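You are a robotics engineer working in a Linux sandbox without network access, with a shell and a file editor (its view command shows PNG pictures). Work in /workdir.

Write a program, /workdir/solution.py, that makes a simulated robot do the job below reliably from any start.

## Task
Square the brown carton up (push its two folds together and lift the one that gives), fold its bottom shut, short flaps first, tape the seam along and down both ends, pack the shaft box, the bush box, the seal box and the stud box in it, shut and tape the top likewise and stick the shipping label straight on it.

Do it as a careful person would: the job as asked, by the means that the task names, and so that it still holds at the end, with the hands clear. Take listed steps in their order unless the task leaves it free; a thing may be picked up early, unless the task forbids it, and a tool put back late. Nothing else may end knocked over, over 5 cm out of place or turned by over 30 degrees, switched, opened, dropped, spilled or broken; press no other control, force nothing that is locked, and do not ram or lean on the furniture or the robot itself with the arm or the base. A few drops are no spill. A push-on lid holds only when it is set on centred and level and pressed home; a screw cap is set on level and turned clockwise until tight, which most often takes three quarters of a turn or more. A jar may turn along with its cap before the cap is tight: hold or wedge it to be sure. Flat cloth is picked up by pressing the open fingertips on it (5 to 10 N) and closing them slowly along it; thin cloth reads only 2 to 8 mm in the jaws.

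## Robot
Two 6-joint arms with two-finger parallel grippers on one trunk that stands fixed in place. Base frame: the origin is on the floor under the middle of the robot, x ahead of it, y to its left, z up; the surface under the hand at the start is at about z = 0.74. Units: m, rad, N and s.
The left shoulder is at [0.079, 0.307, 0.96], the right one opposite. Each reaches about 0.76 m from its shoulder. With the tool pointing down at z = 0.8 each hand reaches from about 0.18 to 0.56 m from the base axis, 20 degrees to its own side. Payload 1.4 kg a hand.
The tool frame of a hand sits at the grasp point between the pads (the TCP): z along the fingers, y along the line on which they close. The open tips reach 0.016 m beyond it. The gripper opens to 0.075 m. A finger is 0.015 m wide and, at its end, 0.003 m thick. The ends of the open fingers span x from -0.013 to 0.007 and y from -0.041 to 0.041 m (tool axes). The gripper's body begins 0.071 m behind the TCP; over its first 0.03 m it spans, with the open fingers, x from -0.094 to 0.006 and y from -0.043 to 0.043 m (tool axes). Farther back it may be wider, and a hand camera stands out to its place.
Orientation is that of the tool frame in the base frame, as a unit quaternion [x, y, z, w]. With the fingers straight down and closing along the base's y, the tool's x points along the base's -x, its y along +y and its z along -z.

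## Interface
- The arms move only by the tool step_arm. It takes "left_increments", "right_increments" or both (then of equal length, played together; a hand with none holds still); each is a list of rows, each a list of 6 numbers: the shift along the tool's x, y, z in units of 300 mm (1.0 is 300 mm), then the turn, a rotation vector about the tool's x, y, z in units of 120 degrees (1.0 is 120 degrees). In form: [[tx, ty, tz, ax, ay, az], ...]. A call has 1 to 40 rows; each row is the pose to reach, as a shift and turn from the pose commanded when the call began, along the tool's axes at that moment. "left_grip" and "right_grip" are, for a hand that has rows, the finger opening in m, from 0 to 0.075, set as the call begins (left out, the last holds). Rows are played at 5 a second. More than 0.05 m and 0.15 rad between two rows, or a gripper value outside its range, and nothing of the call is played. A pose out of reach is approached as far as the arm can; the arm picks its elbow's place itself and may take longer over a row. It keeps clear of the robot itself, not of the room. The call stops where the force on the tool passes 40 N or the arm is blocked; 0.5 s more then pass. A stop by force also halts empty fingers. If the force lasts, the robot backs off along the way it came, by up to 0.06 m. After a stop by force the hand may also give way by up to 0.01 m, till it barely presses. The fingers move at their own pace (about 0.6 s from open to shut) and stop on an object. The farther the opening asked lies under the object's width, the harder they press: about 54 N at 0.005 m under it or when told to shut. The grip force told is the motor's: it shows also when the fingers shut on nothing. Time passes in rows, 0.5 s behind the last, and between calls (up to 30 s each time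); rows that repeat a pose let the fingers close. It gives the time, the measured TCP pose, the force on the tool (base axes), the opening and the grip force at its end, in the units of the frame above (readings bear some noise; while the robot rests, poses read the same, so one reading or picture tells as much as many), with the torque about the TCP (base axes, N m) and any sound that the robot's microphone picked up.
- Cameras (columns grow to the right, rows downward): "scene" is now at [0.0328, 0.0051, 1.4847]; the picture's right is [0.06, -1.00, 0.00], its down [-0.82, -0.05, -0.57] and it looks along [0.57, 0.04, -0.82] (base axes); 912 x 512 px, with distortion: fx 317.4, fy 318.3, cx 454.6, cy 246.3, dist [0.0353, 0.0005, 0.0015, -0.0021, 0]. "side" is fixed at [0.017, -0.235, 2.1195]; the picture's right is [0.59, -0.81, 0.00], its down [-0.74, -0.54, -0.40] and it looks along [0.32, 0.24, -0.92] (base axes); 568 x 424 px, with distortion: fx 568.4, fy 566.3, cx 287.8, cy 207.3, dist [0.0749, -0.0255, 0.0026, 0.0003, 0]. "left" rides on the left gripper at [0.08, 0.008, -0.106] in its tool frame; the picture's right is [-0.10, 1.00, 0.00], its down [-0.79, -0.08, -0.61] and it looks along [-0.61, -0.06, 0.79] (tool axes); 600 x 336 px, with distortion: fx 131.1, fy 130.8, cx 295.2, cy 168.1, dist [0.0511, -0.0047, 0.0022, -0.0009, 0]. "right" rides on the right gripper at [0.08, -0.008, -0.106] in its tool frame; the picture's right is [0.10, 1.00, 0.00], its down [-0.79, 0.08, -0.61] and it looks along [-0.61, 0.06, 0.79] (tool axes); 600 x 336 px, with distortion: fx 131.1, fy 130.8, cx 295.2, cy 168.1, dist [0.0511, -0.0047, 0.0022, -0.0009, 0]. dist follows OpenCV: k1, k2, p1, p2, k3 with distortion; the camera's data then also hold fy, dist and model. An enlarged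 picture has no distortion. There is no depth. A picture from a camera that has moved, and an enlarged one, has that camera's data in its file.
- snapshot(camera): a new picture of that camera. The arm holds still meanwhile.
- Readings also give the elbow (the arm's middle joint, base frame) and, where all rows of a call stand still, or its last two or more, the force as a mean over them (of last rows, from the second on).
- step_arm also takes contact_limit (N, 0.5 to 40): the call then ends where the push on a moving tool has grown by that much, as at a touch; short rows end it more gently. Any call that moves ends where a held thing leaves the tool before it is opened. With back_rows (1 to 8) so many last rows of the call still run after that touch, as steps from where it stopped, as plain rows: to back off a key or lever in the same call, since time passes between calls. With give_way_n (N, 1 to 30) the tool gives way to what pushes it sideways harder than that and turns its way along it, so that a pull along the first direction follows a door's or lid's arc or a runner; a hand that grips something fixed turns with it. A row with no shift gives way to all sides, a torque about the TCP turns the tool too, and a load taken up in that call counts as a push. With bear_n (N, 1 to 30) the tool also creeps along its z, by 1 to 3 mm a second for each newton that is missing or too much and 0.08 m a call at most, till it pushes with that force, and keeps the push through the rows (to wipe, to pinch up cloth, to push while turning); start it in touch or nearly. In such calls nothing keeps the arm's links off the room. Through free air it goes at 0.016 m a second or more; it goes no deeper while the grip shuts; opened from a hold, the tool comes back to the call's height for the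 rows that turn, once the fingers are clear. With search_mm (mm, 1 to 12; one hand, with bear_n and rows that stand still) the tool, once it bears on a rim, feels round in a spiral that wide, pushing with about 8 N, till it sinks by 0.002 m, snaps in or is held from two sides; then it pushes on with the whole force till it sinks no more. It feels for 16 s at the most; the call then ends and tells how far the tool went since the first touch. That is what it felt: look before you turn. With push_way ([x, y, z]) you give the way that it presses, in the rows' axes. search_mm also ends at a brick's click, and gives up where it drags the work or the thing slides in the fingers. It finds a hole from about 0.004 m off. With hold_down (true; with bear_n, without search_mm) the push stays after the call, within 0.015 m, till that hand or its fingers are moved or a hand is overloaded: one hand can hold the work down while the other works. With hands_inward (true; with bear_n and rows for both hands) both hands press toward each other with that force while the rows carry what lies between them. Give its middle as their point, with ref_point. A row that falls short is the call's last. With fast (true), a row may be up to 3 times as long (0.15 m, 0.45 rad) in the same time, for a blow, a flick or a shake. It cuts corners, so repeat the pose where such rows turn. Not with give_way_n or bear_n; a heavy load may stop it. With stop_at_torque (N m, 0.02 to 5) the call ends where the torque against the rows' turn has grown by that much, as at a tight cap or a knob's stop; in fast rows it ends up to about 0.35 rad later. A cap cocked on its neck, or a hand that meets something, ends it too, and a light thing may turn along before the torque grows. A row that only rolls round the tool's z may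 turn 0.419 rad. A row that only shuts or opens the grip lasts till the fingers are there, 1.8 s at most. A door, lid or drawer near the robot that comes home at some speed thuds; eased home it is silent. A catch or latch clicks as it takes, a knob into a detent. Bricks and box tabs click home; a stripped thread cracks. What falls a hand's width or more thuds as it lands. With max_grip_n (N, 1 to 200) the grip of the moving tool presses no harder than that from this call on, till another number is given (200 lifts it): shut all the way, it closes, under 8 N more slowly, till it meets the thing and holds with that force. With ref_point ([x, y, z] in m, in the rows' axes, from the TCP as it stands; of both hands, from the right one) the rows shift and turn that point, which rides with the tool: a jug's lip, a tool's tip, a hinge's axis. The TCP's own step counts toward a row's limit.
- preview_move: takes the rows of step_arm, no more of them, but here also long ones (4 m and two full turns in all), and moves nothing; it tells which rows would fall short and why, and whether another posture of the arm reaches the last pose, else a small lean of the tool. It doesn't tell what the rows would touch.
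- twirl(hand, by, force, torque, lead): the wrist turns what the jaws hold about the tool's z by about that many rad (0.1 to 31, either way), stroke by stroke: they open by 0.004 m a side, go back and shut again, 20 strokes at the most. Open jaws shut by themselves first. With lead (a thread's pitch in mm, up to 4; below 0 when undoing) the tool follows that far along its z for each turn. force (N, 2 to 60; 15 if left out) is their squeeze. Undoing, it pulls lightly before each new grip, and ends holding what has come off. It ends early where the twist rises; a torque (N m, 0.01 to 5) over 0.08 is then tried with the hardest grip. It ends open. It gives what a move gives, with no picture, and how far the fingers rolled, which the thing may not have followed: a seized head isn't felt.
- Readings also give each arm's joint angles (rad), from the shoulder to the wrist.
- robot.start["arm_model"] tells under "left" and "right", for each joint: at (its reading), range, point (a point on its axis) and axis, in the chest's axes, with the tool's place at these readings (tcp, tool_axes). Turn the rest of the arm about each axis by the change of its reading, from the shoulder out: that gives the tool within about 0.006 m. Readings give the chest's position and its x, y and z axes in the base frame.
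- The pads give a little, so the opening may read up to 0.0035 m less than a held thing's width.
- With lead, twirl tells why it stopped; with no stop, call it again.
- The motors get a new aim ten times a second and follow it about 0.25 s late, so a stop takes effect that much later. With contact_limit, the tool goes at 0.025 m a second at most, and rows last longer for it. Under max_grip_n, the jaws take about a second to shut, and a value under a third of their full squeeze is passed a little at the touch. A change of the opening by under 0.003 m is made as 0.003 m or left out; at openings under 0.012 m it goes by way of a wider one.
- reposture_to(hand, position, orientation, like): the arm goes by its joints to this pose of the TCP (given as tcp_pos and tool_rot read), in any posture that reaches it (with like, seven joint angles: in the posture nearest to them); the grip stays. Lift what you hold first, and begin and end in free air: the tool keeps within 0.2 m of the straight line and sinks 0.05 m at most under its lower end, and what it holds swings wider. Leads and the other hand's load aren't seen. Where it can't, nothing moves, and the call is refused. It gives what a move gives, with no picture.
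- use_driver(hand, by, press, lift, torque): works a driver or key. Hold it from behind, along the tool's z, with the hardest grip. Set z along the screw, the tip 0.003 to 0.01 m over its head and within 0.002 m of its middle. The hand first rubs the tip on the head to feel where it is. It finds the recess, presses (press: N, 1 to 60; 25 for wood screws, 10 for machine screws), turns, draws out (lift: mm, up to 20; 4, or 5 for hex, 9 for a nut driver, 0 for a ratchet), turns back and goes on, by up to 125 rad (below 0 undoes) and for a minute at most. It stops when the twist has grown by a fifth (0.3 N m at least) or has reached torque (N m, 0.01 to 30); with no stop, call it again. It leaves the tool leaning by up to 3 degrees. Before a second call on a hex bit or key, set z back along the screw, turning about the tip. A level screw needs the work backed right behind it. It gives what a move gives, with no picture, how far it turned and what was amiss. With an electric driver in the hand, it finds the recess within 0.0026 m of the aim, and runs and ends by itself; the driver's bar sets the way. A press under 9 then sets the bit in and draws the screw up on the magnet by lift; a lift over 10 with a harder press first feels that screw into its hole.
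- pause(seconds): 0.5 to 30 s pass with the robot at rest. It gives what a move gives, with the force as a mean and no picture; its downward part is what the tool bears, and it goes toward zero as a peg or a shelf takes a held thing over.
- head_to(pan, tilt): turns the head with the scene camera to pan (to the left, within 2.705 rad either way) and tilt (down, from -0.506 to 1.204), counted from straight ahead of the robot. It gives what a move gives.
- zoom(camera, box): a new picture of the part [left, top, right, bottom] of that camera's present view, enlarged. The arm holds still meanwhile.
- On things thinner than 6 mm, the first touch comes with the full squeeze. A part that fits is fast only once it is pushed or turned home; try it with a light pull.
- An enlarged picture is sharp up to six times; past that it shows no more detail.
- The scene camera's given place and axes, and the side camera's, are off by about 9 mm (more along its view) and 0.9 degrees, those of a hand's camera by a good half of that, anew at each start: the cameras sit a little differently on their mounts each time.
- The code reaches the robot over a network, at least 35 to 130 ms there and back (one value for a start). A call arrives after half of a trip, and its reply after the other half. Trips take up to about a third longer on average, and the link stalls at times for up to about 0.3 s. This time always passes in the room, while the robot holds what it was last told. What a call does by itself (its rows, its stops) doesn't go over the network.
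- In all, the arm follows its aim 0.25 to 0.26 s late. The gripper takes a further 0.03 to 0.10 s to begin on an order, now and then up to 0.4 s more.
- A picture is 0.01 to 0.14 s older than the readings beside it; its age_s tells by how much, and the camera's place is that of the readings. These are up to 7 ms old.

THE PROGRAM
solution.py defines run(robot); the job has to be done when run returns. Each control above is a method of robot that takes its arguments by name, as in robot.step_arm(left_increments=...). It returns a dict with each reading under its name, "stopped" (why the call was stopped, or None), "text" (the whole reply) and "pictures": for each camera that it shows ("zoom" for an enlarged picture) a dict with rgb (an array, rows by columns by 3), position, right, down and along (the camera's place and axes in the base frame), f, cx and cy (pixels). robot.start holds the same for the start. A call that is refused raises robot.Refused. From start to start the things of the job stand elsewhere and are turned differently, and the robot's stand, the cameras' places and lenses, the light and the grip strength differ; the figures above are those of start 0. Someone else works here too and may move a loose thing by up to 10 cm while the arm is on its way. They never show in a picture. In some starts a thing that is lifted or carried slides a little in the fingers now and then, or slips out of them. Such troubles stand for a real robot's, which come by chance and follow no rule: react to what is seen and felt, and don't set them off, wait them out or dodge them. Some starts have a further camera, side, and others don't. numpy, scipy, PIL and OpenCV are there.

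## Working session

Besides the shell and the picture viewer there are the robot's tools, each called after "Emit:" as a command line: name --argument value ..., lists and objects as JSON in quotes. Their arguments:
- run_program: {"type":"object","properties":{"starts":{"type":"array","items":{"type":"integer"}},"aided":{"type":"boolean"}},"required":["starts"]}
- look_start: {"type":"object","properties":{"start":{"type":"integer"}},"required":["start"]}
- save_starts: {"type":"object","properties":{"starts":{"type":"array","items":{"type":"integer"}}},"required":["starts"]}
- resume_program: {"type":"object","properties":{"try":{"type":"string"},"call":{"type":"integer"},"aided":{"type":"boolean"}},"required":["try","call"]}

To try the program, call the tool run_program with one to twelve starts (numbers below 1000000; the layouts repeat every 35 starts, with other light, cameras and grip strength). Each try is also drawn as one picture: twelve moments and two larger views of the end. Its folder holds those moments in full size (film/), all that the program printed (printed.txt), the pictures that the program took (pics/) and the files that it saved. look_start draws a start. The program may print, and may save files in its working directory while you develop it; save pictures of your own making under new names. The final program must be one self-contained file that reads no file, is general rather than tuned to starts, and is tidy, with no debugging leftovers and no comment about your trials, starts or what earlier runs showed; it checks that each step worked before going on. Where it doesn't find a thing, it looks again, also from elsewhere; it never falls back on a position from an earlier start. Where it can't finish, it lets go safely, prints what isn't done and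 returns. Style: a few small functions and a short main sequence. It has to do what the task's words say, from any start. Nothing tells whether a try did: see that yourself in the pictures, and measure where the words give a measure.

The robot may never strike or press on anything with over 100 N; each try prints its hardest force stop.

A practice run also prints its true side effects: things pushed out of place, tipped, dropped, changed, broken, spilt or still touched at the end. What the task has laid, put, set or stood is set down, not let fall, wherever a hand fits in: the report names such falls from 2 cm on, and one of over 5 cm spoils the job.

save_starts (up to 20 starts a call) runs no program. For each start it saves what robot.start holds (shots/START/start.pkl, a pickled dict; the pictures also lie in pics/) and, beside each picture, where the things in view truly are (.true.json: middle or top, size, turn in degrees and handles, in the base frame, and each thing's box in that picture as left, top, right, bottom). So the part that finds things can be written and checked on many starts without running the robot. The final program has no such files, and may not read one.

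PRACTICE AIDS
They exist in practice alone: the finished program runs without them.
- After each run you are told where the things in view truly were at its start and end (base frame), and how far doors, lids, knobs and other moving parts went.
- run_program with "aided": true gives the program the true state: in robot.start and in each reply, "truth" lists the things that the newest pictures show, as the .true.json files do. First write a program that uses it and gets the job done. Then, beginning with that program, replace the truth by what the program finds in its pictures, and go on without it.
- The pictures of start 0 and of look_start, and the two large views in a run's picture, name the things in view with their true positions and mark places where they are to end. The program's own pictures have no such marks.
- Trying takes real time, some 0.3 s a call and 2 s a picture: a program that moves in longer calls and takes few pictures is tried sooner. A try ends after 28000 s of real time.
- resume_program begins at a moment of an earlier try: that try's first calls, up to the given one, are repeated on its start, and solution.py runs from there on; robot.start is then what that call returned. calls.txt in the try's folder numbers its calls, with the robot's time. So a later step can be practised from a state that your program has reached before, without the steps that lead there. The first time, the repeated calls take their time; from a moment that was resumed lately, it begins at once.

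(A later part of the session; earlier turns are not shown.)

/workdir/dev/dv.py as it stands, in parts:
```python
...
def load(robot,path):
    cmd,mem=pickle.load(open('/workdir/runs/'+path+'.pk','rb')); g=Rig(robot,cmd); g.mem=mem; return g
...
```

```bash
cd /workdir && sed -n 400,813p src/e_job.py
```

```text
def swing_to(rig, end, goal):
    """Slides and turns the open carton by its far flap."""
    for _ in range(3):
        C = find_carton(rig, end + ' open')
        distance, angle = gap(C, goal)
        if distance < 0.015 and angle < 0.08:
            return C
        poses = swing_poses(C, goal, end)[1]
        rig.travel('left', moved(poses[0], 0.04 * Z), 0.07)
        rig.track({'left': [moved(poses[0], 0.025 * Z), poses[0]]}, cap=3)
        rig.grip('left', 0)
        rig.track({'left': poses[1:] + poses[-1:]}, cap=6, step=0.012)
        rig.grip('left', 0.05)
        rig.shift(left=0.045 * Z)
        note(rig, 'carton', goal, end + ' open')
    return find_carton(rig, end + ' open')


def on_bench(rig, end):
    C = find_carton(rig, end + ' open')
    return C if rate_bench(rig, C) > 0.003 else swing_to(rig, end, rig.places['bench'])


def fold_long_flaps(rig, end):
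    """Turns the carton to where it is taped, and bends both long flaps down."""
    rig.retire('right')
    C = swing_to(rig, end, rig.places[end + ' taping'])
    for hand in HANDS[::-1]:
        rig.travel(hand, long_flap(C, end, hand, SIGN[hand], 0, 0.035), 0)
    for hand in HANDS[::-1]:
        rig.track({hand: [long_flap(C, end, hand, SIGN[hand], a) for a in (0, 10, 20, 30, 45, 60, 70, 80, 88, 88)]}, cap=10)
    rig.call('pause', seconds=30)
    rig.move({hand: [long_flap(C, end, hand, SIGN[hand], a) for a in (75, 62, 50)] + [long_flap(C, end, hand, SIGN[hand], 35, 0.05)] for hand in HANDS}, 0.02)
    note(rig, 'carton', C, end + ' ajar')


# ---------------------------------------------------------------- taping

def gun_on(C, end, along, up, tilt):
    """The right hand's pose with the roller's middle at this place on the seam's plane."""
    R = turn(X, tilt) @ np.column_stack([-Z, -Y, -X])
    return C @ pose([0, along, CREASE[end] + 0.0035 + up] - R @ ROLLER, R) @ TAPING_GRASP


def press_on(C, end, across, along, azimuth, lean, up=0.0):
    return C @ tip([across, along, CREASE[end] + 0.0035 + up], aim(azimuth, lean))


FIRST_HOLD = (0, 0.07, -90, 60)
STROKE = ((-0.17, -0.06, -3), (-0.135, 0.012, -3), (0, 0.012, -25), (0.12, 0.012, -48), (0.137, -0.065, -48), (0.15, -0.06, -22))


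def side_hold(rig, C, end):
    """How the left hand best holds the carton while the gun goes down its left end, and the room it has then."""
    gun = np.vstack([hand_balls(0.022), balls_of('gun', np.linalg.inv(TAPING_GRASP))])
    right = arm_balls('right', np.array([joints('right', gun_on(C, end, *at)) for at in STROKE[2:]]), gun).reshape(-1, 4)
    holds = [(0.066, along, azimuth - yaw_of(C), lean) for along in (0.04, 0.08) for azimuth in (-100, -85, -70) for lean in (55, 70)]
    holds = [hold for hold in holds if rig.rate('left', [press_on(C, end, *hold, up) for up in (0, 0.05)], ('carton', *BOXES)) > 0.01]
    rooms = [clearance(arm_balls('left', joints('left', press_on(C, end, *hold)), hand_balls(0.03)), [], right)[0] for hold in holds]
    return max(zip(rooms, holds), default=(-1, None))


def taping_place(rig, end, station):
    def score(C):
        ignore = ('carton', 'table', 'gun') + tuple(BOXES)
        spare = min(0.025, standing_room(rig, C, 0.1),
                    rig.rate('right', [gun_on(C, end, *at) for at in STROKE], ignore, 0.022, balls_of('gun', np.linalg.inv(TAPING_GRASP))),
                    0.2 * swing_poses(C, C, end)[0], rig.rate('left', [press_on(C, end, *FIRST_HOLD, up) for up in (0, 0.085)], ignore, 0.055),
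                    *(rig.rate(hand, [long_flap(C, end, hand, SIGN[hand], *at) for at in ((0, 0.035), (35, 0.05), (88,))], ignore) for hand in HANDS))
        return spare if spare < 0 else min(spare, side_hold(rig, C, end)[0] - 0.01) + 0.002 * (1 - gap(C, station)[1])

    return best(spots(np.arange(0.42, 0.55, 0.03), np.arange(-0.03, 0.16, 0.03), range(45, 76, 10)), score, 0)


def hold_down(rig, C, end, hold, opening, heights):
    rig.travel('left', press_on(C, end, *hold, heights[0]), opening)
    rig.track({'left': [press_on(C, end, *hold, up) for up in heights[1:]]}, cap=8)
    rig.move({'left': pushing('left', press_on(C, end, *hold), -14 * Z)}, 0.01)


def roll(rig, C, end, path, push):
    """Runs the roller through the path's places (along, up, tilt), pushing along and up with these forces."""
    rows = []
    for at in path:
        T = moved(gun_on(C, end, *at), -rig.roller_error)
        gun = T @ np.linalg.inv(TAPING_GRASP)
        lead = lead_for('right', T, C[:3, :3] @ np.r_[0, push], put(gun, ROLLER)) + lead_for('right', T, 4.5 * Z, put(gun, [0.03, 0, 0.029]))
        rows.append(tool('right', joints('right', T) + lead))
    rig.move({'right': rows}, 0.008)
    log('roll', path[-1], push, roller_report(rig, C, end), rig.heard[-12:])


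def tape(rig, end):
    """Lays one strip up the right end, along the seam and down the left end, and cuts it."""
    take_gun(rig, TAPING_GRASP)
    C = find_carton(rig, end + ' ajar')
    hold_down(rig, C, end, FIRST_HOLD, 0.055, (0.085, 0.05, 0.035, 0.02, 0.01, 0))
    C = find_carton(rig, end + ' shut')
    rig.travel('right', gun_on(C, end, -0.175, -0.06, -3), step=0.03)
    rig.roller_error, rig.heard = np.zeros(3), ''
    roll(rig, C, end, [(-0.17, -0.06, -3)], (0, 0))
    rig.roller_error = find_roller(rig) - put(gun_on(C, end, -0.17, -0.06, -3) @ np.linalg.inv(TAPING_GRASP), ROLLER)
    roll(rig, C, end, [(-0.16, -0.06, -3), (-0.137, -0.06, -3)], (0, 0))
    roll(rig, C, end, [(-0.137, -0.06, -3)], (6, 0))
    roll(rig, C, end, [(-0.137, -0.003, -3)], (6, 0))
    roll(rig, C, end, [(-0.133, 0.009, -3)], (4, -4))
    roll(rig, C, end, [(-0.122, 0.0125, -5), (-0.02, 0.0125, -15)], (0, -7))
    rig.shift(left=0.05 * Z)
    hold_down(rig, C, end, side_hold(rig, C, end)[1], 0.03, (0.04, 0.01))
    roll(rig, C, end, [(0.06, 0.0125, -40), (0.122, 0.0125, -48)], (0, -7))
    roll(rig, C, end, [(0.133, 0.009, -48)], (-4, -4))
    roll(rig, C, end, [(0.137, -0.003, -48)], (-6, 0))
    roll(rig, C, end, [(0.137, -0.06, -48)], (-6, 0))
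    roll(rig, C, end, [(0.137, -0.06, -20)], (-5, 0))
    roll(rig, C, end, [(0.165, -0.055, -25), (0.17, 0.04, -35)], (0, 0))
    rig.shift(left=0.05 * Z)
    rig.retire('left')


def slide_shut(rig, end, goal, serves):
    """Slides the taped carton toward the goal until its place serves."""
    for tries in range(4):
        C = find_carton(rig, end + ' shut')
        if serves(C, tries):
            return
        drag(rig, C, goal, CREASE[end] + 0.003, (0.08, -0.08))
    raise Trouble('the carton could not be slid into place')


def upend(rig):
    """Brings the carton, taped at the bottom, back to the station and stands it upright."""
    park_gun(rig)
    goal = rig.places['station']
    slide_shut(rig, 'bottom', goal, lambda C, tries: turn_plan(rig, 2, C, goal)[0] > 0.002 - 0.002 * tries)
    turn_over(rig, 2, 'bottom shut', 'lying')
    turn_over(rig, 3, 'lying', 'top open')


# ---------------------------------------------------------------- the boxes

def box_grasp(name, azimuth, lean, along=0.0):
    return pose([along, 0, max(0.021, BOXES[name][2] - 0.016)], aim(azimuth, lean))


def work_space(rig):
    """The blocks that the carton will sweep and the balls of the left hand, as far as they come near the table."""
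    F, S, A, B, T = (rig.places[name] for name in ('carton', 'squaring', 'station', 'bench', 'bottom taping'))
    blocks = [block(between(F, S, s), [-0.145, -0.3, 0], [0.145, 0.135, 0.2]) for s in (0, 0.5, 1)]
    blocks += [block(between(C, T, s), [-0.115, -0.15, 0], [0.115, 0.15, 0.2]) for s in (0, 0.5, 1) for C in (A, B)]
    blocks += [block(S, [-0.145, 0, 0], [0.145, 0.19, 0.2]), block(A, [-0.16, -0.15, 0], [0.16, 0.15, 0.2]),
               block(B, [0, -0.3, 0], [0.45, 0.17, 0.2])]
    poses = [at_fold(S, 'left', LEFT_FOLD + out * Y, lean) for out in (0, 0.03) for lean in (45, 62)]
    for number, start in ((1, S), (2, A), (3, A)):
        roll = turn_plan(rig, number, start, A, tuple(BOXES))[1].get('left', -60)
        poses += [clamp(C, 'left', p, a + roll, 0.01) for C, p, a in quarter_turn(number, start, A)]
    balls = arm_balls('left', np.array([joints('left', T) for T in poses]), hand_balls(0.04)).reshape(-1, 4) + [0, 0, 0, 0.015]
    return blocks, balls[balls[:, 2] - balls[:, 3] < TABLE + 0.05]


def stands_clear(name, place, space):
    return clearance(balls_of(name, place)[None], *space)[0]


def box_grasps(rig, name, place, leans=(0, 15, -15, 30, 45), along=0.0, least=0.003):
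    """Those of the grasps with these leans that the arm can make at this place of the box, the best first."""
    grasps = [pose(R=turn(Z, flip)) @ box_grasp(name, 0, lean, along) for lean in leans for flip in (0, 180)]
    opening = min(0.075, BOXES[name][1] + 0.03)
    rated = [(rig.rate('left', [moved(place @ G, up * Z) for up in (0.005, 0.065)], (name,), opening), G) for G in grasps]
    return [G for spare, G in sorted(rated, key=lambda pair: -min(pair[0], 0.008)) if spare > least]


def packing_grasps(rig, name, place, least=0.003):
    return box_grasps(rig, name, place, PACKING[name][2:3], PACKING[name][3], least)


def is_free(rig, name, place, room):
    balls = balls_of(name, moved(place, 0.005 * Z))
    return on_table(rig, balls) > min(0.02, on_table(rig, balls_of(name, rig.places[name]))) and clearance(balls[None], rig.obstacles((name, 'table')))[0] > room


def carry_box(rig, name, space):
    """Takes a box to the nearest free place outside the space, lying so that it can be packed from there."""
    B = rig.places[name]
    grasps = box_grasps(rig, name, B)
    places = spots(np.arange(0.2, 0.56, 0.025), np.arange(0.25, 0.74, 0.025), (0, -30, 30, -60, -90))
    for place in sorted(places, key=lambda T: gap(T, B)[0]) if grasps else ():
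        if stands_clear(name, place, space) > 0.006 and is_free(rig, name, place, 0.025) and packing_grasps(rig, name, place, 0.007):
            for G in grasps:
                P = place @ pose(R=turn(Z, 180 * (G[0, 0] > 0)))
                if rig.rate('left', [moved(P @ G, up * Z) for up in (0.005, 0.065)], (name,), 0.075) > 0.004:
                    if pick(rig, 'left', name, G, BOXES[name][1], 15):
                        set_down(rig, 'left', name, G, P)
                    return True
    return False


def slide_box(rig, name, place, T):
    """Slides a box to the place with the fingertips, whose pose is T, on its top."""
    end = place @ np.linalg.inv(rig.places[name]) @ T
    rig.travel('left', moved(T, 0.03 * Z), 0.022)
    rig.track({'left': moved(T, 0.012 * Z)}, cap=3, tries=2)
    rig.move({'left': [T, pushing('left', T, -4 * Z), pushing('left', end, 2 * unit(tip_of(end) - tip_of(T)) - 4 * Z)]}, 0.008)
    rig.shift(left=0.05 * Z)


def pull_box(rig, name, space):
    """Slides a box that the jaws cannot take to where they can, or else out of the space."""
    B = rig.places[name]
    away = unit((B[:3, 3] - shoulder('left')) * [1, 1, 0])
    azimuth = np.degrees(np.arctan2(away[1], away[0]))
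    top = put(B, BOXES[name][2] * Z) + 0.005 * away
    touches = [tip(top, aim(azimuth + skew, lean)) for skew in (0, -25, 25) for lean in (*range(20, 71, 5), 0, -20, -35)]
    T = best(touches, lambda T: min(0.01, rig.rate('left', [moved(T, up * Z) for up in (0.005, 0.03)], (name,), 0.022)), -1)
    places = [pose(B[:3, 3] - distance * turn(Z, way) @ away, turn(Z, twist) @ B[:3, :3])
              for distance in (0.04, 0.07, 0.1, 0.14) for twist in (0, -25, 25) for way in (0, -25, 25, -50, 50, -75, 75, -100, 100, -140, 140, 180)]
    places = [P for P in places if rig.rate('left', moved(T, 0.01 * Z), (name,), 0.022) > 0 and all(is_free(rig, name, between(B, P, s), 0.012 * s - 0.004) for s in (0.3, 0.6, 1))
              and rig.rate('left', moved(P @ np.linalg.inv(B) @ T, 0.01 * Z), (name,), 0.022) > 0.004]
    for serves in (lambda P: stands_clear(name, P, space) > 0.01 and packing_grasps(rig, name, P, 0.008),
                   lambda P: box_grasps(rig, name, P, least=0.008),
                   lambda P: stands_clear(name, P, space) > 0.015 > stands_clear(name, B, space)):
        place = next(filter(serves, places), None)
        if place is not None:
            slide_box(rig, name, place, T)
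            return True
    return False


def shift_box(rig, name, space):
    """Moves a box out of the space and within reach, or else a neighbour that hinders this."""
    if carry_box(rig, name, space) or pull_box(rig, name, space):
        return
    B = rig.places[name]
    around = space[0] + [block(flat(*B[:2, 3], 0), [-0.19, -0.1, 0], [0.1, 0.1, 0.1])], space[1]
    neighbours = [other for other in BOXES if other != name and other in rig.blocks and stands_clear(other, rig.places[other], (around[0][-1:], None)) < 0]
    if not any(way(rig, other, around) for way in (carry_box, pull_box) for other in neighbours):
        raise Trouble(f'the {name} cannot be moved')


def clear_boxes(rig, zone, space):
    """Moves the boxes that stand in the zone to outside the space."""
    for _ in range(12):
        in_the_way = [name for name in BOXES if stands_clear(name, find_box(rig, name), zone) < -0.004]
        if not in_the_way:
            return
        shift_box(rig, min(in_the_way, key=lambda name: (not box_grasps(rig, name, rig.places[name]), rig.places[name][0, 3])), space)
    raise Trouble('the boxes could not be moved out of the way')


def clear_table(rig):
    """Slides the flat carton to where it can be squared, and moves the boxes out of the way."""
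    choose_places(rig)
    goal = rig.places['squaring']
    least = min(0.004, rate_squaring(rig, goal, rig.places['station']) - 0.001)
    for tries in range(4):
        C, space = find_carton(rig, 'flat'), work_space(rig)
        if gap(C, goal)[0] < 0.025 and rate_squaring(rig, C, rig.places['station']) > least - 0.003 * tries:
            return clear_boxes(rig, space, space)
        clear_boxes(rig, (space[0][:3], None), space)
        drag(rig, C, goal, 0.01, (0.04, -0.2))
        rig.retire('right')
    raise Trouble('the flat carton could not be slid into place')


# For each box: its place across and along the carton, the hand's lean and where along the box it grips.
PACKING = {'shaft box': (0.035, -0.062, 32, -0.004), 'bush box': (-0.036, -0.074, 32, -0.012),
           'seal box': (0.035, 0.022, -8, 0.006), 'stud box': (-0.036, 0.012, -5, 0.014)}


def take_box(rig, name):
    for _ in range(6):
        grasps = packing_grasps(rig, name, find_box(rig, name))
        if not grasps:
            shift_box(rig, name, ([block(rig.places['carton'], [-0.11, -0.3, 0], [0.11, 0.16, 0.2])], None))
        elif pick(rig, 'left', name, grasps[0], BOXES[name][1], 15):
            return
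    raise Trouble(f'the {name} could not be taken')


def inside(C, name, x, y, z, side, pitch=0):
    """The left hand that holds a box at this place in the carton, tilted across and along it."""
    return C @ pose([x, y, z], turn(Y, -side) @ turn(X, -pitch) @ turn(Z, -90)) @ box_grasp(name, 0, *PACKING[name][2:])


def pack(rig, name):
    """Lowers the box into the carton, tilted as far as the arm's reach asks for."""
    across, along, lean, _ = PACKING[name]
    rig.retire('right')
    C = on_bench(rig, 'top')
    take_box(rig, name)
    above, pitch = (along + 0.01, 0) if lean > 0 else (along - 0.01, 20)

    def tilted(x, y, z, pitch=0):
        return best([inside(C, name, x, y, z, side, pitch) for side in (0, 8, 15, 22)], lambda T: min(0.2, margin('left', T)), -0.1)

    way = [tilted(0, above, 0.215, pitch), tilted(0, above, 0.14, pitch / 2), tilted(across / 3, above, 0.075), tilted(across, above, 0.045)]
    rig.travel('left', way[0], step=0.03)
    rig.track({'left': way + [tilted(across, along, 0.018)]}, cap=6)
    rig.move({'left': moved(rig.told['left'], -0.013 * Z)}, 0.006)
    release(rig, 'left', name, C @ flat(across, along, -90, 0.007), 0.012)
    del rig.blocks[name]
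    rig.insist({'left': [tilted(across, along, 0.05)] + way[2::-1]}, 0.025)


# ---------------------------------------------------------------- the label

def label_grasp(pitch, skew, roll, along=-0.042, up=0.0):
    """The jaws above and below the label's free end, in the label's frame."""
    return tip([along, 0, up], turn(Y, pitch) @ turn(Z, skew) @ aim(0, 90, roll))


def under_label(pitch, skew, roll):
    """The open jaws with the lower fingertip under the label's free end."""
    p = np.radians(pitch)
    return label_grasp(pitch, skew, roll, -0.042 + 0.02 * np.sin(p), 0.02 * np.cos(p) - 0.015 * np.tan(p) - 0.006)


def label_places(C):
    return [C @ flat(side * 0.045, 0, way, CREASE['top'] + 0.0035) for side in (-1, 1) for way in (90, -90)]


def label_plan(rig, places):
    """Cost, pitch, skew and roll for taking the label, and its place, the pitch and the left hand's aim for sticking it."""
    plans = [(999,)]
    for skew in range(-45, 46, 15):
        for roll in (90, -90):
            def reaches(pitch):
                T = rig.places['label'] @ under_label(pitch, skew, roll)
                return rig.rate('right', [T, backed(T, 0.035), moved(T, 0.06 * Z)], ('feeder',), 0.04) > 0.005

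            pitch = next(filter(reaches, range(10, 56, 5)), None)
            for P in places if pitch else ():
                for slope in (30, 40):
                    T = P @ label_grasp(slope, skew, roll, up=0.008)
                    if rig.rate('right', [T, moved(T, 0.07 * Z), moved(T, -0.04 * P[:3, 0])], ('carton',), 0.01) > 0.008:
                        right = arm_balls('right', joints('right', T), hand_balls(0))[0]
                        for R in (aim(azimuth, lean) for azimuth in (-40, -70, -10) for lean in (25, 45)):
                            presses = [tip(put(P, [x, 0, 0.02]), R) for x in (0.045, 0.01, -0.045)]
                            balls = arm_balls('left', np.array([joints('left', press) for press in presses[:2]]), hand_balls(0))
                            if rig.rate('left', presses, ('carton',)) > 0.008 and clearance(balls, [], right).min() > 0.015:
                                plans.append((max(pitch, 20) + 0.2 * abs(skew) + 0.3 * slope, pitch, skew, roll, P, slope, R))
                                break
    return min(plans, key=lambda plan: plan[0])


def take_label(rig, pitch, skew, roll):
    F = find_label(rig)
    T = F @ under_label(pitch, skew, roll)
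    feeder = rig.blocks['feeder']
    rig.blocks['feeder'] = [block(F, [-0.03, -0.06, -0.075], [0.085, 0.06, 0])]
    rig.travel('right', backed(T, 0.04), 0.04)
    rig.track({'right': [backed(T, 0.03), T]}, cap=3, step=0.008)
    p = np.radians(pitch)
    T = moved(rig.told['right'], 0.015 * np.tan(p) * Z)
    rig.move({'right': T}, 0.008)
    rig.move({'right': moved(T, -0.02 * np.sin(p) * F[:3, 0])}, 0.005, grip={'right': 0}, wait=5, max_grip_n=30)
    rig.move({'right': moved(rig.told['right'], 0.1 * Z)}, 0.012)
    rig.blocks['feeder'] = feeder


def press_label(rig, P, R, places):
    """Presses the label on with the left fingertip, spot by spot; the fingertip stays on the last."""
    rows = []
    for x in places:
        T = tip(put(P, [x, 0, 0]), R)
        rows += [moved(T, 0.015 * Z), T, pushing('left', T, -6 * Z), pushing('left', T, -6.1 * Z), T, moved(T, 0.015 * Z)]
    rig.move({'left': rows[:-2]}, 0.012)


def stick_label(rig, places=None):
    cost, pitch, skew, roll, P, slope, R = label_plan(rig, places or label_places(find_carton(rig, 'top shut')))
    log('label plan', cost, pitch, skew, roll, P[:3, 3], yaw_of(P), slope)
    take_label(rig, pitch, skew, roll)
    aimed = P
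    rig.load['right'] = np.array([[0, 0, 0.04, 0.035]])
    rig.travel('right', P @ label_grasp(slope, skew, roll, up=0.09), step=0.025)
    rig.load['right'] = NOTHING
    for _ in range(4):
        rig.track({'right': [aimed @ label_grasp(slope, skew, roll, up=up) for up in (0.05, 0.012)]}, cap=3, step=0.01)
        lies = find_held_label(rig, P)
        log('label lies', lies[:2, 3] - P[:2, 3], wrap(yaw_of(lies) - yaw_of(P)))
        if gap(lies, P)[0] < 0.005 and gap(lies, P)[1] < 0.025:
            break
        aimed = P @ np.linalg.inv(lies) @ aimed
        rig.move({'right': moved(rig.told['right'], 0.04 * Z)})
    rig.travel('left', tip(put(P, [0.045, 0, 0.03]), R), 0)
    press_label(rig, lies, R, (0.045, 0.025, 0.008))
    rig.grip('right', 0.012)
    rig.move({'right': [moved(rig.told['right'], 0.004 * Z - 0.04 * P[:3, 0]), moved(rig.told['right'], 0.05 * Z - 0.06 * P[:3, 0])]}, 0.008)
    rig.retire('right')
    rig.shift(left=0.015 * Z)
    press_label(rig, lies, R, (-0.012, -0.03, -0.047))
    rig.shift(left=0.05 * Z)
    rig.retire('left')
    lies = find_held_label(rig, P)
    log('label ends', lies[:2, 3] - P[:2, 3], wrap(yaw_of(lies) - yaw_of(P)))


STEPS = (
    ('looking over the table', survey),
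    ('readying the tape gun', ready_gun),
    ('clearing the table', clear_table),
    ('squaring the carton', square_up),
    ('turning it bottom up', lambda rig: turn_over(rig, 1, 'lying', 'bottom open')),
    ('folding the short bottom flaps', lambda rig: fold_short_flaps(rig, 'bottom')),
    ('folding the long bottom flaps', lambda rig: fold_long_flaps(rig, 'bottom')),
    ('taping the bottom', lambda rig: tape(rig, 'bottom')),
    ('turning it upright', upend),
    *((f'packing the {name}', lambda rig, name=name: pack(rig, name)) for name in BOXES),
    ('folding the short top flaps', lambda rig: fold_short_flaps(rig, 'top')),
    ('folding the long top flaps', lambda rig: fold_long_flaps(rig, 'top')),
    ('taping the top', lambda rig: tape(rig, 'top')),
    ('putting the tape gun back', return_gun),
    ('sticking the label on', stick_label),
)
```

```bash
cd /workdir && cat dev/aid.py dev/debug.py
```

```text
# ---- aided perception
def truth(rig, snap=True, at=None, radius=0.2):
    seen = rig.__dict__.setdefault('seen', {})
    t = {x['name'].replace('brown carton ', ''): x for x in rig.now.get('truth', [])}
    if any('wall' in k for k in t):
        for k in [k for k in seen if 'wall' in k]: del seen[k]
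    seen.update(t)
    return seen
_plain = Rig.call
def _keeping(self, name, **k):
    truth(self); r = _plain(self, name, **k); truth(self); return r
Rig.call = _keeping
def true_tube(t):
    est = []
    for k in ('left wall', 'right wall', 'back wall'):
        if k not in t: continue
        x = t[k]; c = np.array(x['centre']); a = unit(x['axis']); d = c - x['pivot']; d = unit(d - (d @ a) * a)
        if k == 'back wall': s = 180 - x['now']; l = d; w = turn(a, s - 180) @ l; c = c - 0.087 * w
        else: s = x['now']; w = d if k == 'right wall' else -d; l = turn(a, 180 - s) @ w; c = c + 0.122 * l * (1 if k == 'right wall' else -1)
        est.append(np.r_[c, a, l, w, s])
    if not est: return None
    e = np.mean(est, 0); return dict(c=e[:3], a=unit(e[3:6]), l=unit(e[6:9]), w=unit(e[9:12]), s=e[12])
def need(rig, test, at=None, radius=0.2):
    for n in range(2):
        t = truth(rig, True, at, radius)
        if test(t): return t
        rig.retire()
    raise Trouble('not seen')
def true_pose(x): return flat(*x['centre'][:2], x['yaw'], x['foot_top_z'][0])
def survey(rig):
    rig.blocks['table'] = [block(pose(), [0.15, -1, 0.6], [1.2, 1, 0.82])]
    truth(rig, False); rig.retire(); rig.call('head_to', pan=0, tilt=1.05); look(rig)
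    find_table(rig, View(rig.now['pictures']['scene']))
    t = rig.seen
    lb = t['shipping label']; F = flat(*lb['centre'][:2], lb['yaw'] + 90) @ pose([0.026, 0, 0]); note(rig, 'feeder', F); find_label(rig)
    rig.places['gun home'] = find_gun(rig); find_carton(rig, 'flat')
    for name in BOXES: find_box(rig, name)
def find_gun(rig):
    t = truth(rig, True, rig.places['gun'][:3, 3] if 'gun' in rig.places else rig.seen['red tape gun']['centre'], 0.08)
    case(rig, 'gun', t['red tape gun']['centre'], 0.18); log('gun', t['red tape gun']['centre'], t['red tape gun']['yaw'], t['red tape gun']['tilt'])
    return note(rig, 'gun', true_pose(t['red tape gun'])) if 'red tape gun' in t else rig.places['gun']
def find_box(rig, name):
    t = truth(rig, True, rig.places[name][:3, 3] if name in rig.places else rig.seen[name]['centre'], 0.1)
    if name in t: log(name, t[name]['centre'], t[name]['yaw'], t[name]['tilt'])
    return note(rig, name, true_pose(t[name])) if name in t else rig.places[name]
def flaps(t): return ' '.join(f"{''.join(w[0] for w in k.split())}={x['now']:.0f}" for k, x in sorted(t.items()) if 'now' in x and abs(x['now']) > 2)
def find_carton(rig, shape):
    t = need(rig, true_tube, rig.places['carton'][:3, 3] + 0.07 * Z if 'carton' in rig.places else None); f = true_tube(t); yaw = np.degrees(np.arctan2(-f['l'][0], f['l'][1]))
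    C = flat(*f['c'][:2], yaw)
    if shape == 'flat': C = C @ pose([0, 0.087, 0])
    case(rig, shape, C[:3, 3] + 0.08 * Z, 0.25)
    log('carton', shape, C[:2, 3], round(f['c'][2], 3), round(yaw, 1), flaps(t))
    return note(rig, 'carton', C, shape)
def find_shear(rig, C):
    f = true_tube(truth(rig)); return round(f['s'], 1) if f else -1
def true_gun(rig):
    G = rig.at('right') @ np.linalg.inv(TAPING_GRASP)
    x = truth(rig, True, put(G, ROLLER), 0.1).get('red tape gun')
    if not x: return None
    c = put(G, [0, 0, 0.029]); h = put(G, [-0.0935, -0.0168, 0.029])
    R = Rotation.align_vectors([np.subtract(x['handles'][0], x['centre']), G[:3, 2]], [h - c, G[:3, 2]], weights=[100, 0.001])[0].as_matrix()
    return np.array(x['centre']) + R @ (put(G, ROLLER) - c), put(G, ROLLER)
def find_roller(rig): case(rig, 'roller', true_gun(rig)[1], 0.2); return true_gun(rig)[0]
def roller_report(rig, C, end):
    g = true_gun(rig); t = truth(rig, False); f = true_tube(t)
    if g is None: return ''
    return (f"true {(put(np.linalg.inv(C), g[0]) - (CREASE[end] + 0.0035) * Z) * 1000} read {(put(np.linalg.inv(C), g[1]) - (CREASE[end] + 0.0035) * Z) * 1000}".replace('  ', ' '),
            (put(np.linalg.inv(C), f['c'])[:2] * 1000).round() if f else '')
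def case(rig, name, point, radius):
    look(rig, np.asarray(point, float), radius)
    with open('cases.pk', 'ab') as f: pickle.dump((name, rig.n, rig.now['pictures']['zoom'], dict(rig.seen), {h: (rig.at(h), rig.opening(h)) for h in HANDS}), f)
def find_label(rig):
    x = truth(rig)['shipping label']; rig.places['label'] = flat(*x['centre'][:2], x['yaw'] + 90, 0.815); return rig.places['label']
def find_held_label(rig, P):
    case(rig, 'label', P[:3, 3], 0.13); x = truth(rig)['shipping label']; log('label', x['centre'], x['yaw'], x['tilt'], x['foot_top_z']); return flat(*x['centre'][:2], x['yaw'] + 90, P[2, 3])


# ---- development only
import pickle, time, traceback
from PIL import Image
np.set_printoptions(precision=3, suppress=True, linewidth=200)
T0 = time.time()
def log(*a): print(*a, file=open('o.txt', 'a'))
def shot(rig, name, camera='scene'):
    Image.fromarray(rig.call('snapshot', camera=camera)['pictures'][camera]['rgb']).save(name + '.png')
_call = Rig.call
def call(self, name, **k):
    self.n = getattr(self, 'n', 0) + 1; r = _call(self, name, **k)
    short = [v for a, v in r.items() if 'out of reach' in a]
    if r.get('stopped') or short: log('  STOP', self.n, str(r['stopped'])[:100], [x[:100] for x in short])
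    return r
Rig.call = call
def run(robot):
    global STEPS
    rig = Rig(robot); states = {}
    if 'choose' in globals(): STEPS = choose(rig) or STEPS
    if FROM:
        states = {k: v for k, v in pickle.load(open(f'/workdir/runs/{FROM}/steps.pk', 'rb')).items() if k <= FIRST}
        state = pickle.loads(states[FIRST]); state['now'].update(rig.now); rig.__dict__.update(state)
    def keep(i):
        states[i] = pickle.dumps({**{k: v for k, v in rig.__dict__.items() if k != 'robot'}, 'now': {k: v for k, v in rig.now.items() if k not in ('pictures', 'text')}})
        pickle.dump(states, open('steps.pk', 'wb'))
    for i, (name, step) in list(enumerate(STEPS))[FIRST:LAST + 1]:
        keep(i); log(f'== {i} {name}: call {getattr(rig, "n", 0)} t {rig.now["time"]:.0f} cpu {time.process_time():.0f} real {time.time() - T0:.0f}')
        try: step(rig)
        except Exception:
            log(traceback.format_exc()[-900:]); shot(rig, 'fail'); return
    keep(i + 1); log(f'== {i + 1} end: call {rig.n} t {rig.now["time"]:.0f} real {time.time() - T0:.0f}')
    if 'extra' in globals(): extra(rig)
IDS = {0: (0.715, 0.474), 1: (0.628, 0.256), 2: (0.681, 0.296), 3: (0.618, 0.419), 4: (0.514, 0.372), 5: (0.657, 0.217), 6: (0.479, 0.432), 7: (0.678, 0.203), 8: (0.653, 0.43), 9: (0.573, 0.331), 10: (0.731, 0.395), 11: (0.6, 0.187), 12: (0.474, 0.52), 13: (0.656, 0.513), 14: (0.576, 0.382), 15: (0.595, 0.473), 16: (0.575, 0.201), 17: (0.651, 0.368), 18: (0.563, 0.183), 19: (0.605, 0.214), 20: (0.662, 0.332), 21: (0.704, 0.321), 22: (0.412, 0.265), 23: (0.738, 0.358), 24: (0.559, 0.278), 25: (0.53, 0.38), 26: (0.72, 0.479), 27: (0.393, 0.534), 28: (0.616, 0.397), 29: (0.576, 0.41), 30: (0.654, 0.459), 31: (0.648, 0.315), 32: (0.541, 0.229), 33: (0.555, 0.318), 34: (0.573, 0.582)}
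def layout(rig):
    c = truth(rig)['shaft box']['centre'][:2]; return min(IDS, key=lambda s: np.hypot(*np.subtract(IDS[s], c)))
```

```bash
cd /workdir && cat dev/lib.py && python3 - <<'E'
import pickle,numpy as np
np.set_printoptions(precision=4,suppress=True)
st=pickle.loads(pickle.load(open('runs/070_start14/steps.pk','rb'))[3])
for k,x in st['seen'].items():
    if 'wall' in k or 'carton' in k: print(k,x)
E
grep -v "^carton\|^gun\|box" runs/070_start14/o.txt | sed -n 1,60p | cut -c1-170; grep -h "crack\|lift" runs/070_start3/o.txt runs/069_start*/o.txt | cut -c1-90 | head -70
```

```text
import glob, json, pickle, sys
import numpy as np
from PIL import Image
for f in sorted(glob.glob('/workdir/src/*.py')):
    if 'e_job' in f and 'survey' not in globals(): survey=None
    exec(open(f).read())
np.set_printoptions(precision=3, suppress=True, linewidth=200)
log=print
def pic(f):
    c=json.load(open(f[:-4]+'.json')); c['rgb']=np.array(Image.open(f).convert('RGB')); return c
class Fake(Rig):
    def __init__(s):
        s.blocks={}; s.places={}; s.load={h:np.zeros((0,4)) for h in HANDS}; s.now={'left_opening':0.075,'right_opening':0.075}
brown carton {'name': 'brown carton', 'centre': [0.434, 0.026, 0.742], 'size': [0.24, 0.101, 0.004], 'yaw': -87.0, 'tilt': 0, 'foot_top_z': [0.74, 0.743]}
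spares carton leaflet {'name': 'spares carton leaflet', 'centre': [0.771, 0.198, 0.873], 'size': [0.42, 0.193, 0.265], 'yaw': -84.0, 'tilt': 0, 'foot_top_z': [0.74, 1.005]}
left wall {'name': 'brown carton left wall', 'centre': [0.432, 0.062, 0.749], 'moves': 'turns', 'axis': [-1.0, -0.05, 0.0], 'pivot': [0.437, -0.023, 0.75], 'now': 2.0, 'shut_open': [90.0, 0.0]}
back wall {'name': 'brown carton back wall', 'centre': [0.443, -0.143, 0.752], 'moves': 'turns', 'axis': [-1.0, -0.05, 0.0], 'pivot': [0.45, -0.263, 0.75], 'now': 178.0, 'shut_open': [90.0, 0.0]}
== 0 looking over the table: call 0 t 0 cpu 0 real 0
table 0.2160000000000001 [-0.614  0.666] leaflet 0.6640000000000005 -0.04199999999999926 0.3860000000000011
== 1 readying the tape gun: call 6 t 9 cpu 0 real 27
== 2 clearing the table: call 30 t 53 cpu 1 real 165
== 3 squaring the carton: call 50 t 106 cpu 11 real 312
crack 23 2.0
crack 23 2.0
crack 23 2.0
crack 15 2.0
crack 11 2.0
crack 8 2.0
cracked 2.0
lift 11 2.0 [-0.     0.002  0.003] [ 0.001 -0.     0.003]
lift 16 2.0 [ 0.    -0.002 -0.002] [0.001 0.    0.002]
lift 22 2.0 [ 0.002 -0.005 -0.002] [0.001 0.001 0.002]
lift 30 2.0 [ 0.003 -0.011 -0.004] [0.001 0.002 0.001]
lift 45 2.0 [ 0.007 -0.021 -0.003] [0.001 0.003 0.002]
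  STOP 71 stopped in row 4 (right hand): the held thing left the tool; the commanded pose is now the measured  []
crack 23 2.0
crack 23 2.0
crack 23 2.0
crack 15 2.0
crack 11 2.0
crack 8 2.0
cracked 2.0
lift 11 2.0 [-0.003 -0.002  0.   ] [ 0.001 -0.002  0.002]
lift 16 2.0 [-0.004 -0.004 -0.003] [ 0.004 -0.001  0.001]
lift 22 2.0 [-0.003 -0.007 -0.003] [ 0.004 -0.001  0.001]
lift 30 2.0 [ 0.001 -0.01  -0.001] [0.003 0.001 0.   ]
lift 45 2.0 [ 0.006 -0.022 -0.001] [0.003 0.001 0.   ]
  STOP 91 stopped in row 20 (right hand): the held thing left the tool; the commanded pose is now the measured []
  STOP 97 None ['row 2 (row 2: joint 4 at its end (1 is at the shoulder); short by 0.005 m and 0.017 rad)']
crack 23 2.0
crack 23 2.0
crack 23 2.0
crack 15 2.0
crack 11 2.0
crack 8 2.0
  STOP 104 None ["row 2 (row 2: the arm can't take that pose from this posture; short by 0.008 m and 0.017 rad)"]
cracked 2.0
lift 11 2.0 [-0.003  0.037  0.007] [-0.056 -0.055  0.018]
lift 16 2.0 [-0.003  0.034 -0.   ] [-0.054 -0.054  0.024]
lift 22 2.0 [-0.002  0.028 -0.004] [-0.06  -0.047  0.015]
lift 30 2.0 [-0.002  0.019 -0.01 ] [-0.049 -0.045  0.028]
lift 45 2.0 [-0.001  0.002 -0.019] [-0.043 -0.033  0.029]
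  STOP 113 None ["row 2 (row 2: the arm can't take that pose from this posture; short by 0.006 m and 0.0 rad)"]
  STOP 114 None ["row 2 (row 2: the arm can't take that pose from this posture; short by 0.007 m and 0.017 rad)"]
  STOP 115 None ["row 1 (row 1: the arm can't take that pose from this posture; short by 0.005 m and 0.0 rad)"]
  STOP 116 None ["row 2 (row 2: the arm can't take that pose from this posture; short by 0.009 m and 0.017 rad)"]
  STOP 121 None ['row 2 (row 2: joint 4 at its end (1 is at the shoulder); short by 0.009 m and 0.017 rad)']
crack 23 2.0
crack 23 2.0
crack 23 2.0
crack 15 2.0
crack 11 2.0
crack 8 2.0
  STOP 128 None ["row 1 (row 1: the arm can't take that pose from this posture; short by 0.01 m and 0.017 rad)"]
cracked 2.0
lift 11 2.0 [0.003 0.022 0.003] [-0.067 -0.045  0.012]
lift 16 2.0 [ 0.003  0.019 -0.005] [-0.068 -0.044  0.013]
crack 23 3.3
crack 23 5.8
crack 23 12.9
crack 15 27.7
crack 11 14.3
crack 8 13.7
cracked 3.3
lift 11 16.0 [-0.     0.007  0.016] [-0.002 -0.008  0.003]
lift 16 19.4 [0.001 0.006 0.011] [-0.002 -0.006  0.002]
lift 22 24.1 [0.001 0.005 0.008] [-0.002 -0.005  0.002]
lift 30 32.5 [0.001 0.005 0.008] [-0.002 -0.005  0.002]
lift 45 41.0 [ 0.002 -0.002  0.005] [-0.003 -0.003  0.   ]
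lift 75 50.5 [ 0.017 -0.026  0.008] [-0.003 -0.001  0.001]
lift 105 107.8 [-0.006  0.007  0.004] [-0.001 -0.     0.002]
lift 120 123.3 [-0.007  0.008  0.001] [-0.001 -0.     0.002]
lift 130 133.6 [-0.007  0.005  0.005] [-0.001 -0.     0.002]
crack 23 2.0
crack 23 2.0
crack 23 2.0
crack 15 2.0
crack 11 2.0
crack 8 2.0
cracked 2.0
lift 11 2.0 [ 0.003 -0.001  0.001] [-0.002 -0.005  0.003]
lift 16 2.0 [ 0.004 -0.001  0.007] [-0.001  0.002  0.003]
lift 22 2.0 [-0.001 -0.001  0.003] [-0.001 -0.002  0.003]
lift 30 2.0 [ 0.002 -0.008 -0.002] [-0.001 -0.     0.003]
lift 45 2.0 [ 0.005 -0.019  0.001] [-0.001  0.     0.003]
crack 23 2.0
crack 23 3.5
crack 23 9.6
crack 15 16.1
crack 11 22.2
crack 8 29.5
cracked 4.8
lift 11 8.0 [ 0.002 -0.004  0.002] [-0.003 -0.006  0.005]
lift 16 12.0 [ 0.002 -0.006 -0.   ] [-0.003 -0.005  0.005]
lift 22 18.0 [ 0.003 -0.007 -0.   ] [-0.002 -0.004  0.004]
lift 30 26.2 [ 0.004 -0.009  0.   ] [-0.002 -0.003  0.004]
lift 45 42.9 [ 0.007 -0.009  0.006] [-0.002 -0.001  0.003]
lift 75 75.2 [0.005 0.    0.008] [-0.002 -0.     0.002]
lift 105 94.4 [ 0.003 -0.029  0.014] [-0.002  0.002  0.003]
lift 120 124.2 [-0.002  0.007  0.002] [-0.002  0.     0.003]
lift 135 135.0 [-0.002 -0.006  0.012] [-0.002  0.001  0.003]
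crack 23 2.0
crack 23 4.8
crack 23 11.5
crack 15 22.9
crack 11 15.8
crack 8 15.0
cracked 3.9
lift 11 13.1 [0.002 0.002 0.01 ] [-0.002 -0.005  0.003]
lift 16 17.2 [0.003 0.001 0.007] [-0.003 -0.005  0.003]
lift 22 23.6 [0.003 0.002 0.008] [-0.003 -0.004  0.003]
lift 30 31.9 [0.003 0.002 0.008] [-0.003 -0.003  0.002]
lift 45 44.2 [ 0.003 -0.002  0.004] [-0.003 -0.002  0.002]
lift 75 79.3 [-0.     0.006  0.007] [-0.003 -0.001  0.002]
lift 105 108.6 [-0.005  0.007  0.002] [-0.003 -0.001  0.003]
lift 120 123.4 [-0.006  0.006  0.002] [-0.002 -0.001  0.003]
lift 135 135.0 [-0.006 -0.003  0.012] [-0.002 -0.001  0.003]
crack 23 2.0
crack 23 5.3
crack 23 10.0
crack 15 16.6
crack 11 21.9
crack 8 27.5
cracked 3.0
lift 11 13.3 [-0.001  0.008  0.011] [ 0.001 -0.005  0.003]
lift 16 15.7 [-0.     0.005  0.004] [ 0.001 -0.005  0.003]
lift 22 21.6 [0.001 0.004 0.004] [ 0.    -0.004  0.003]
```

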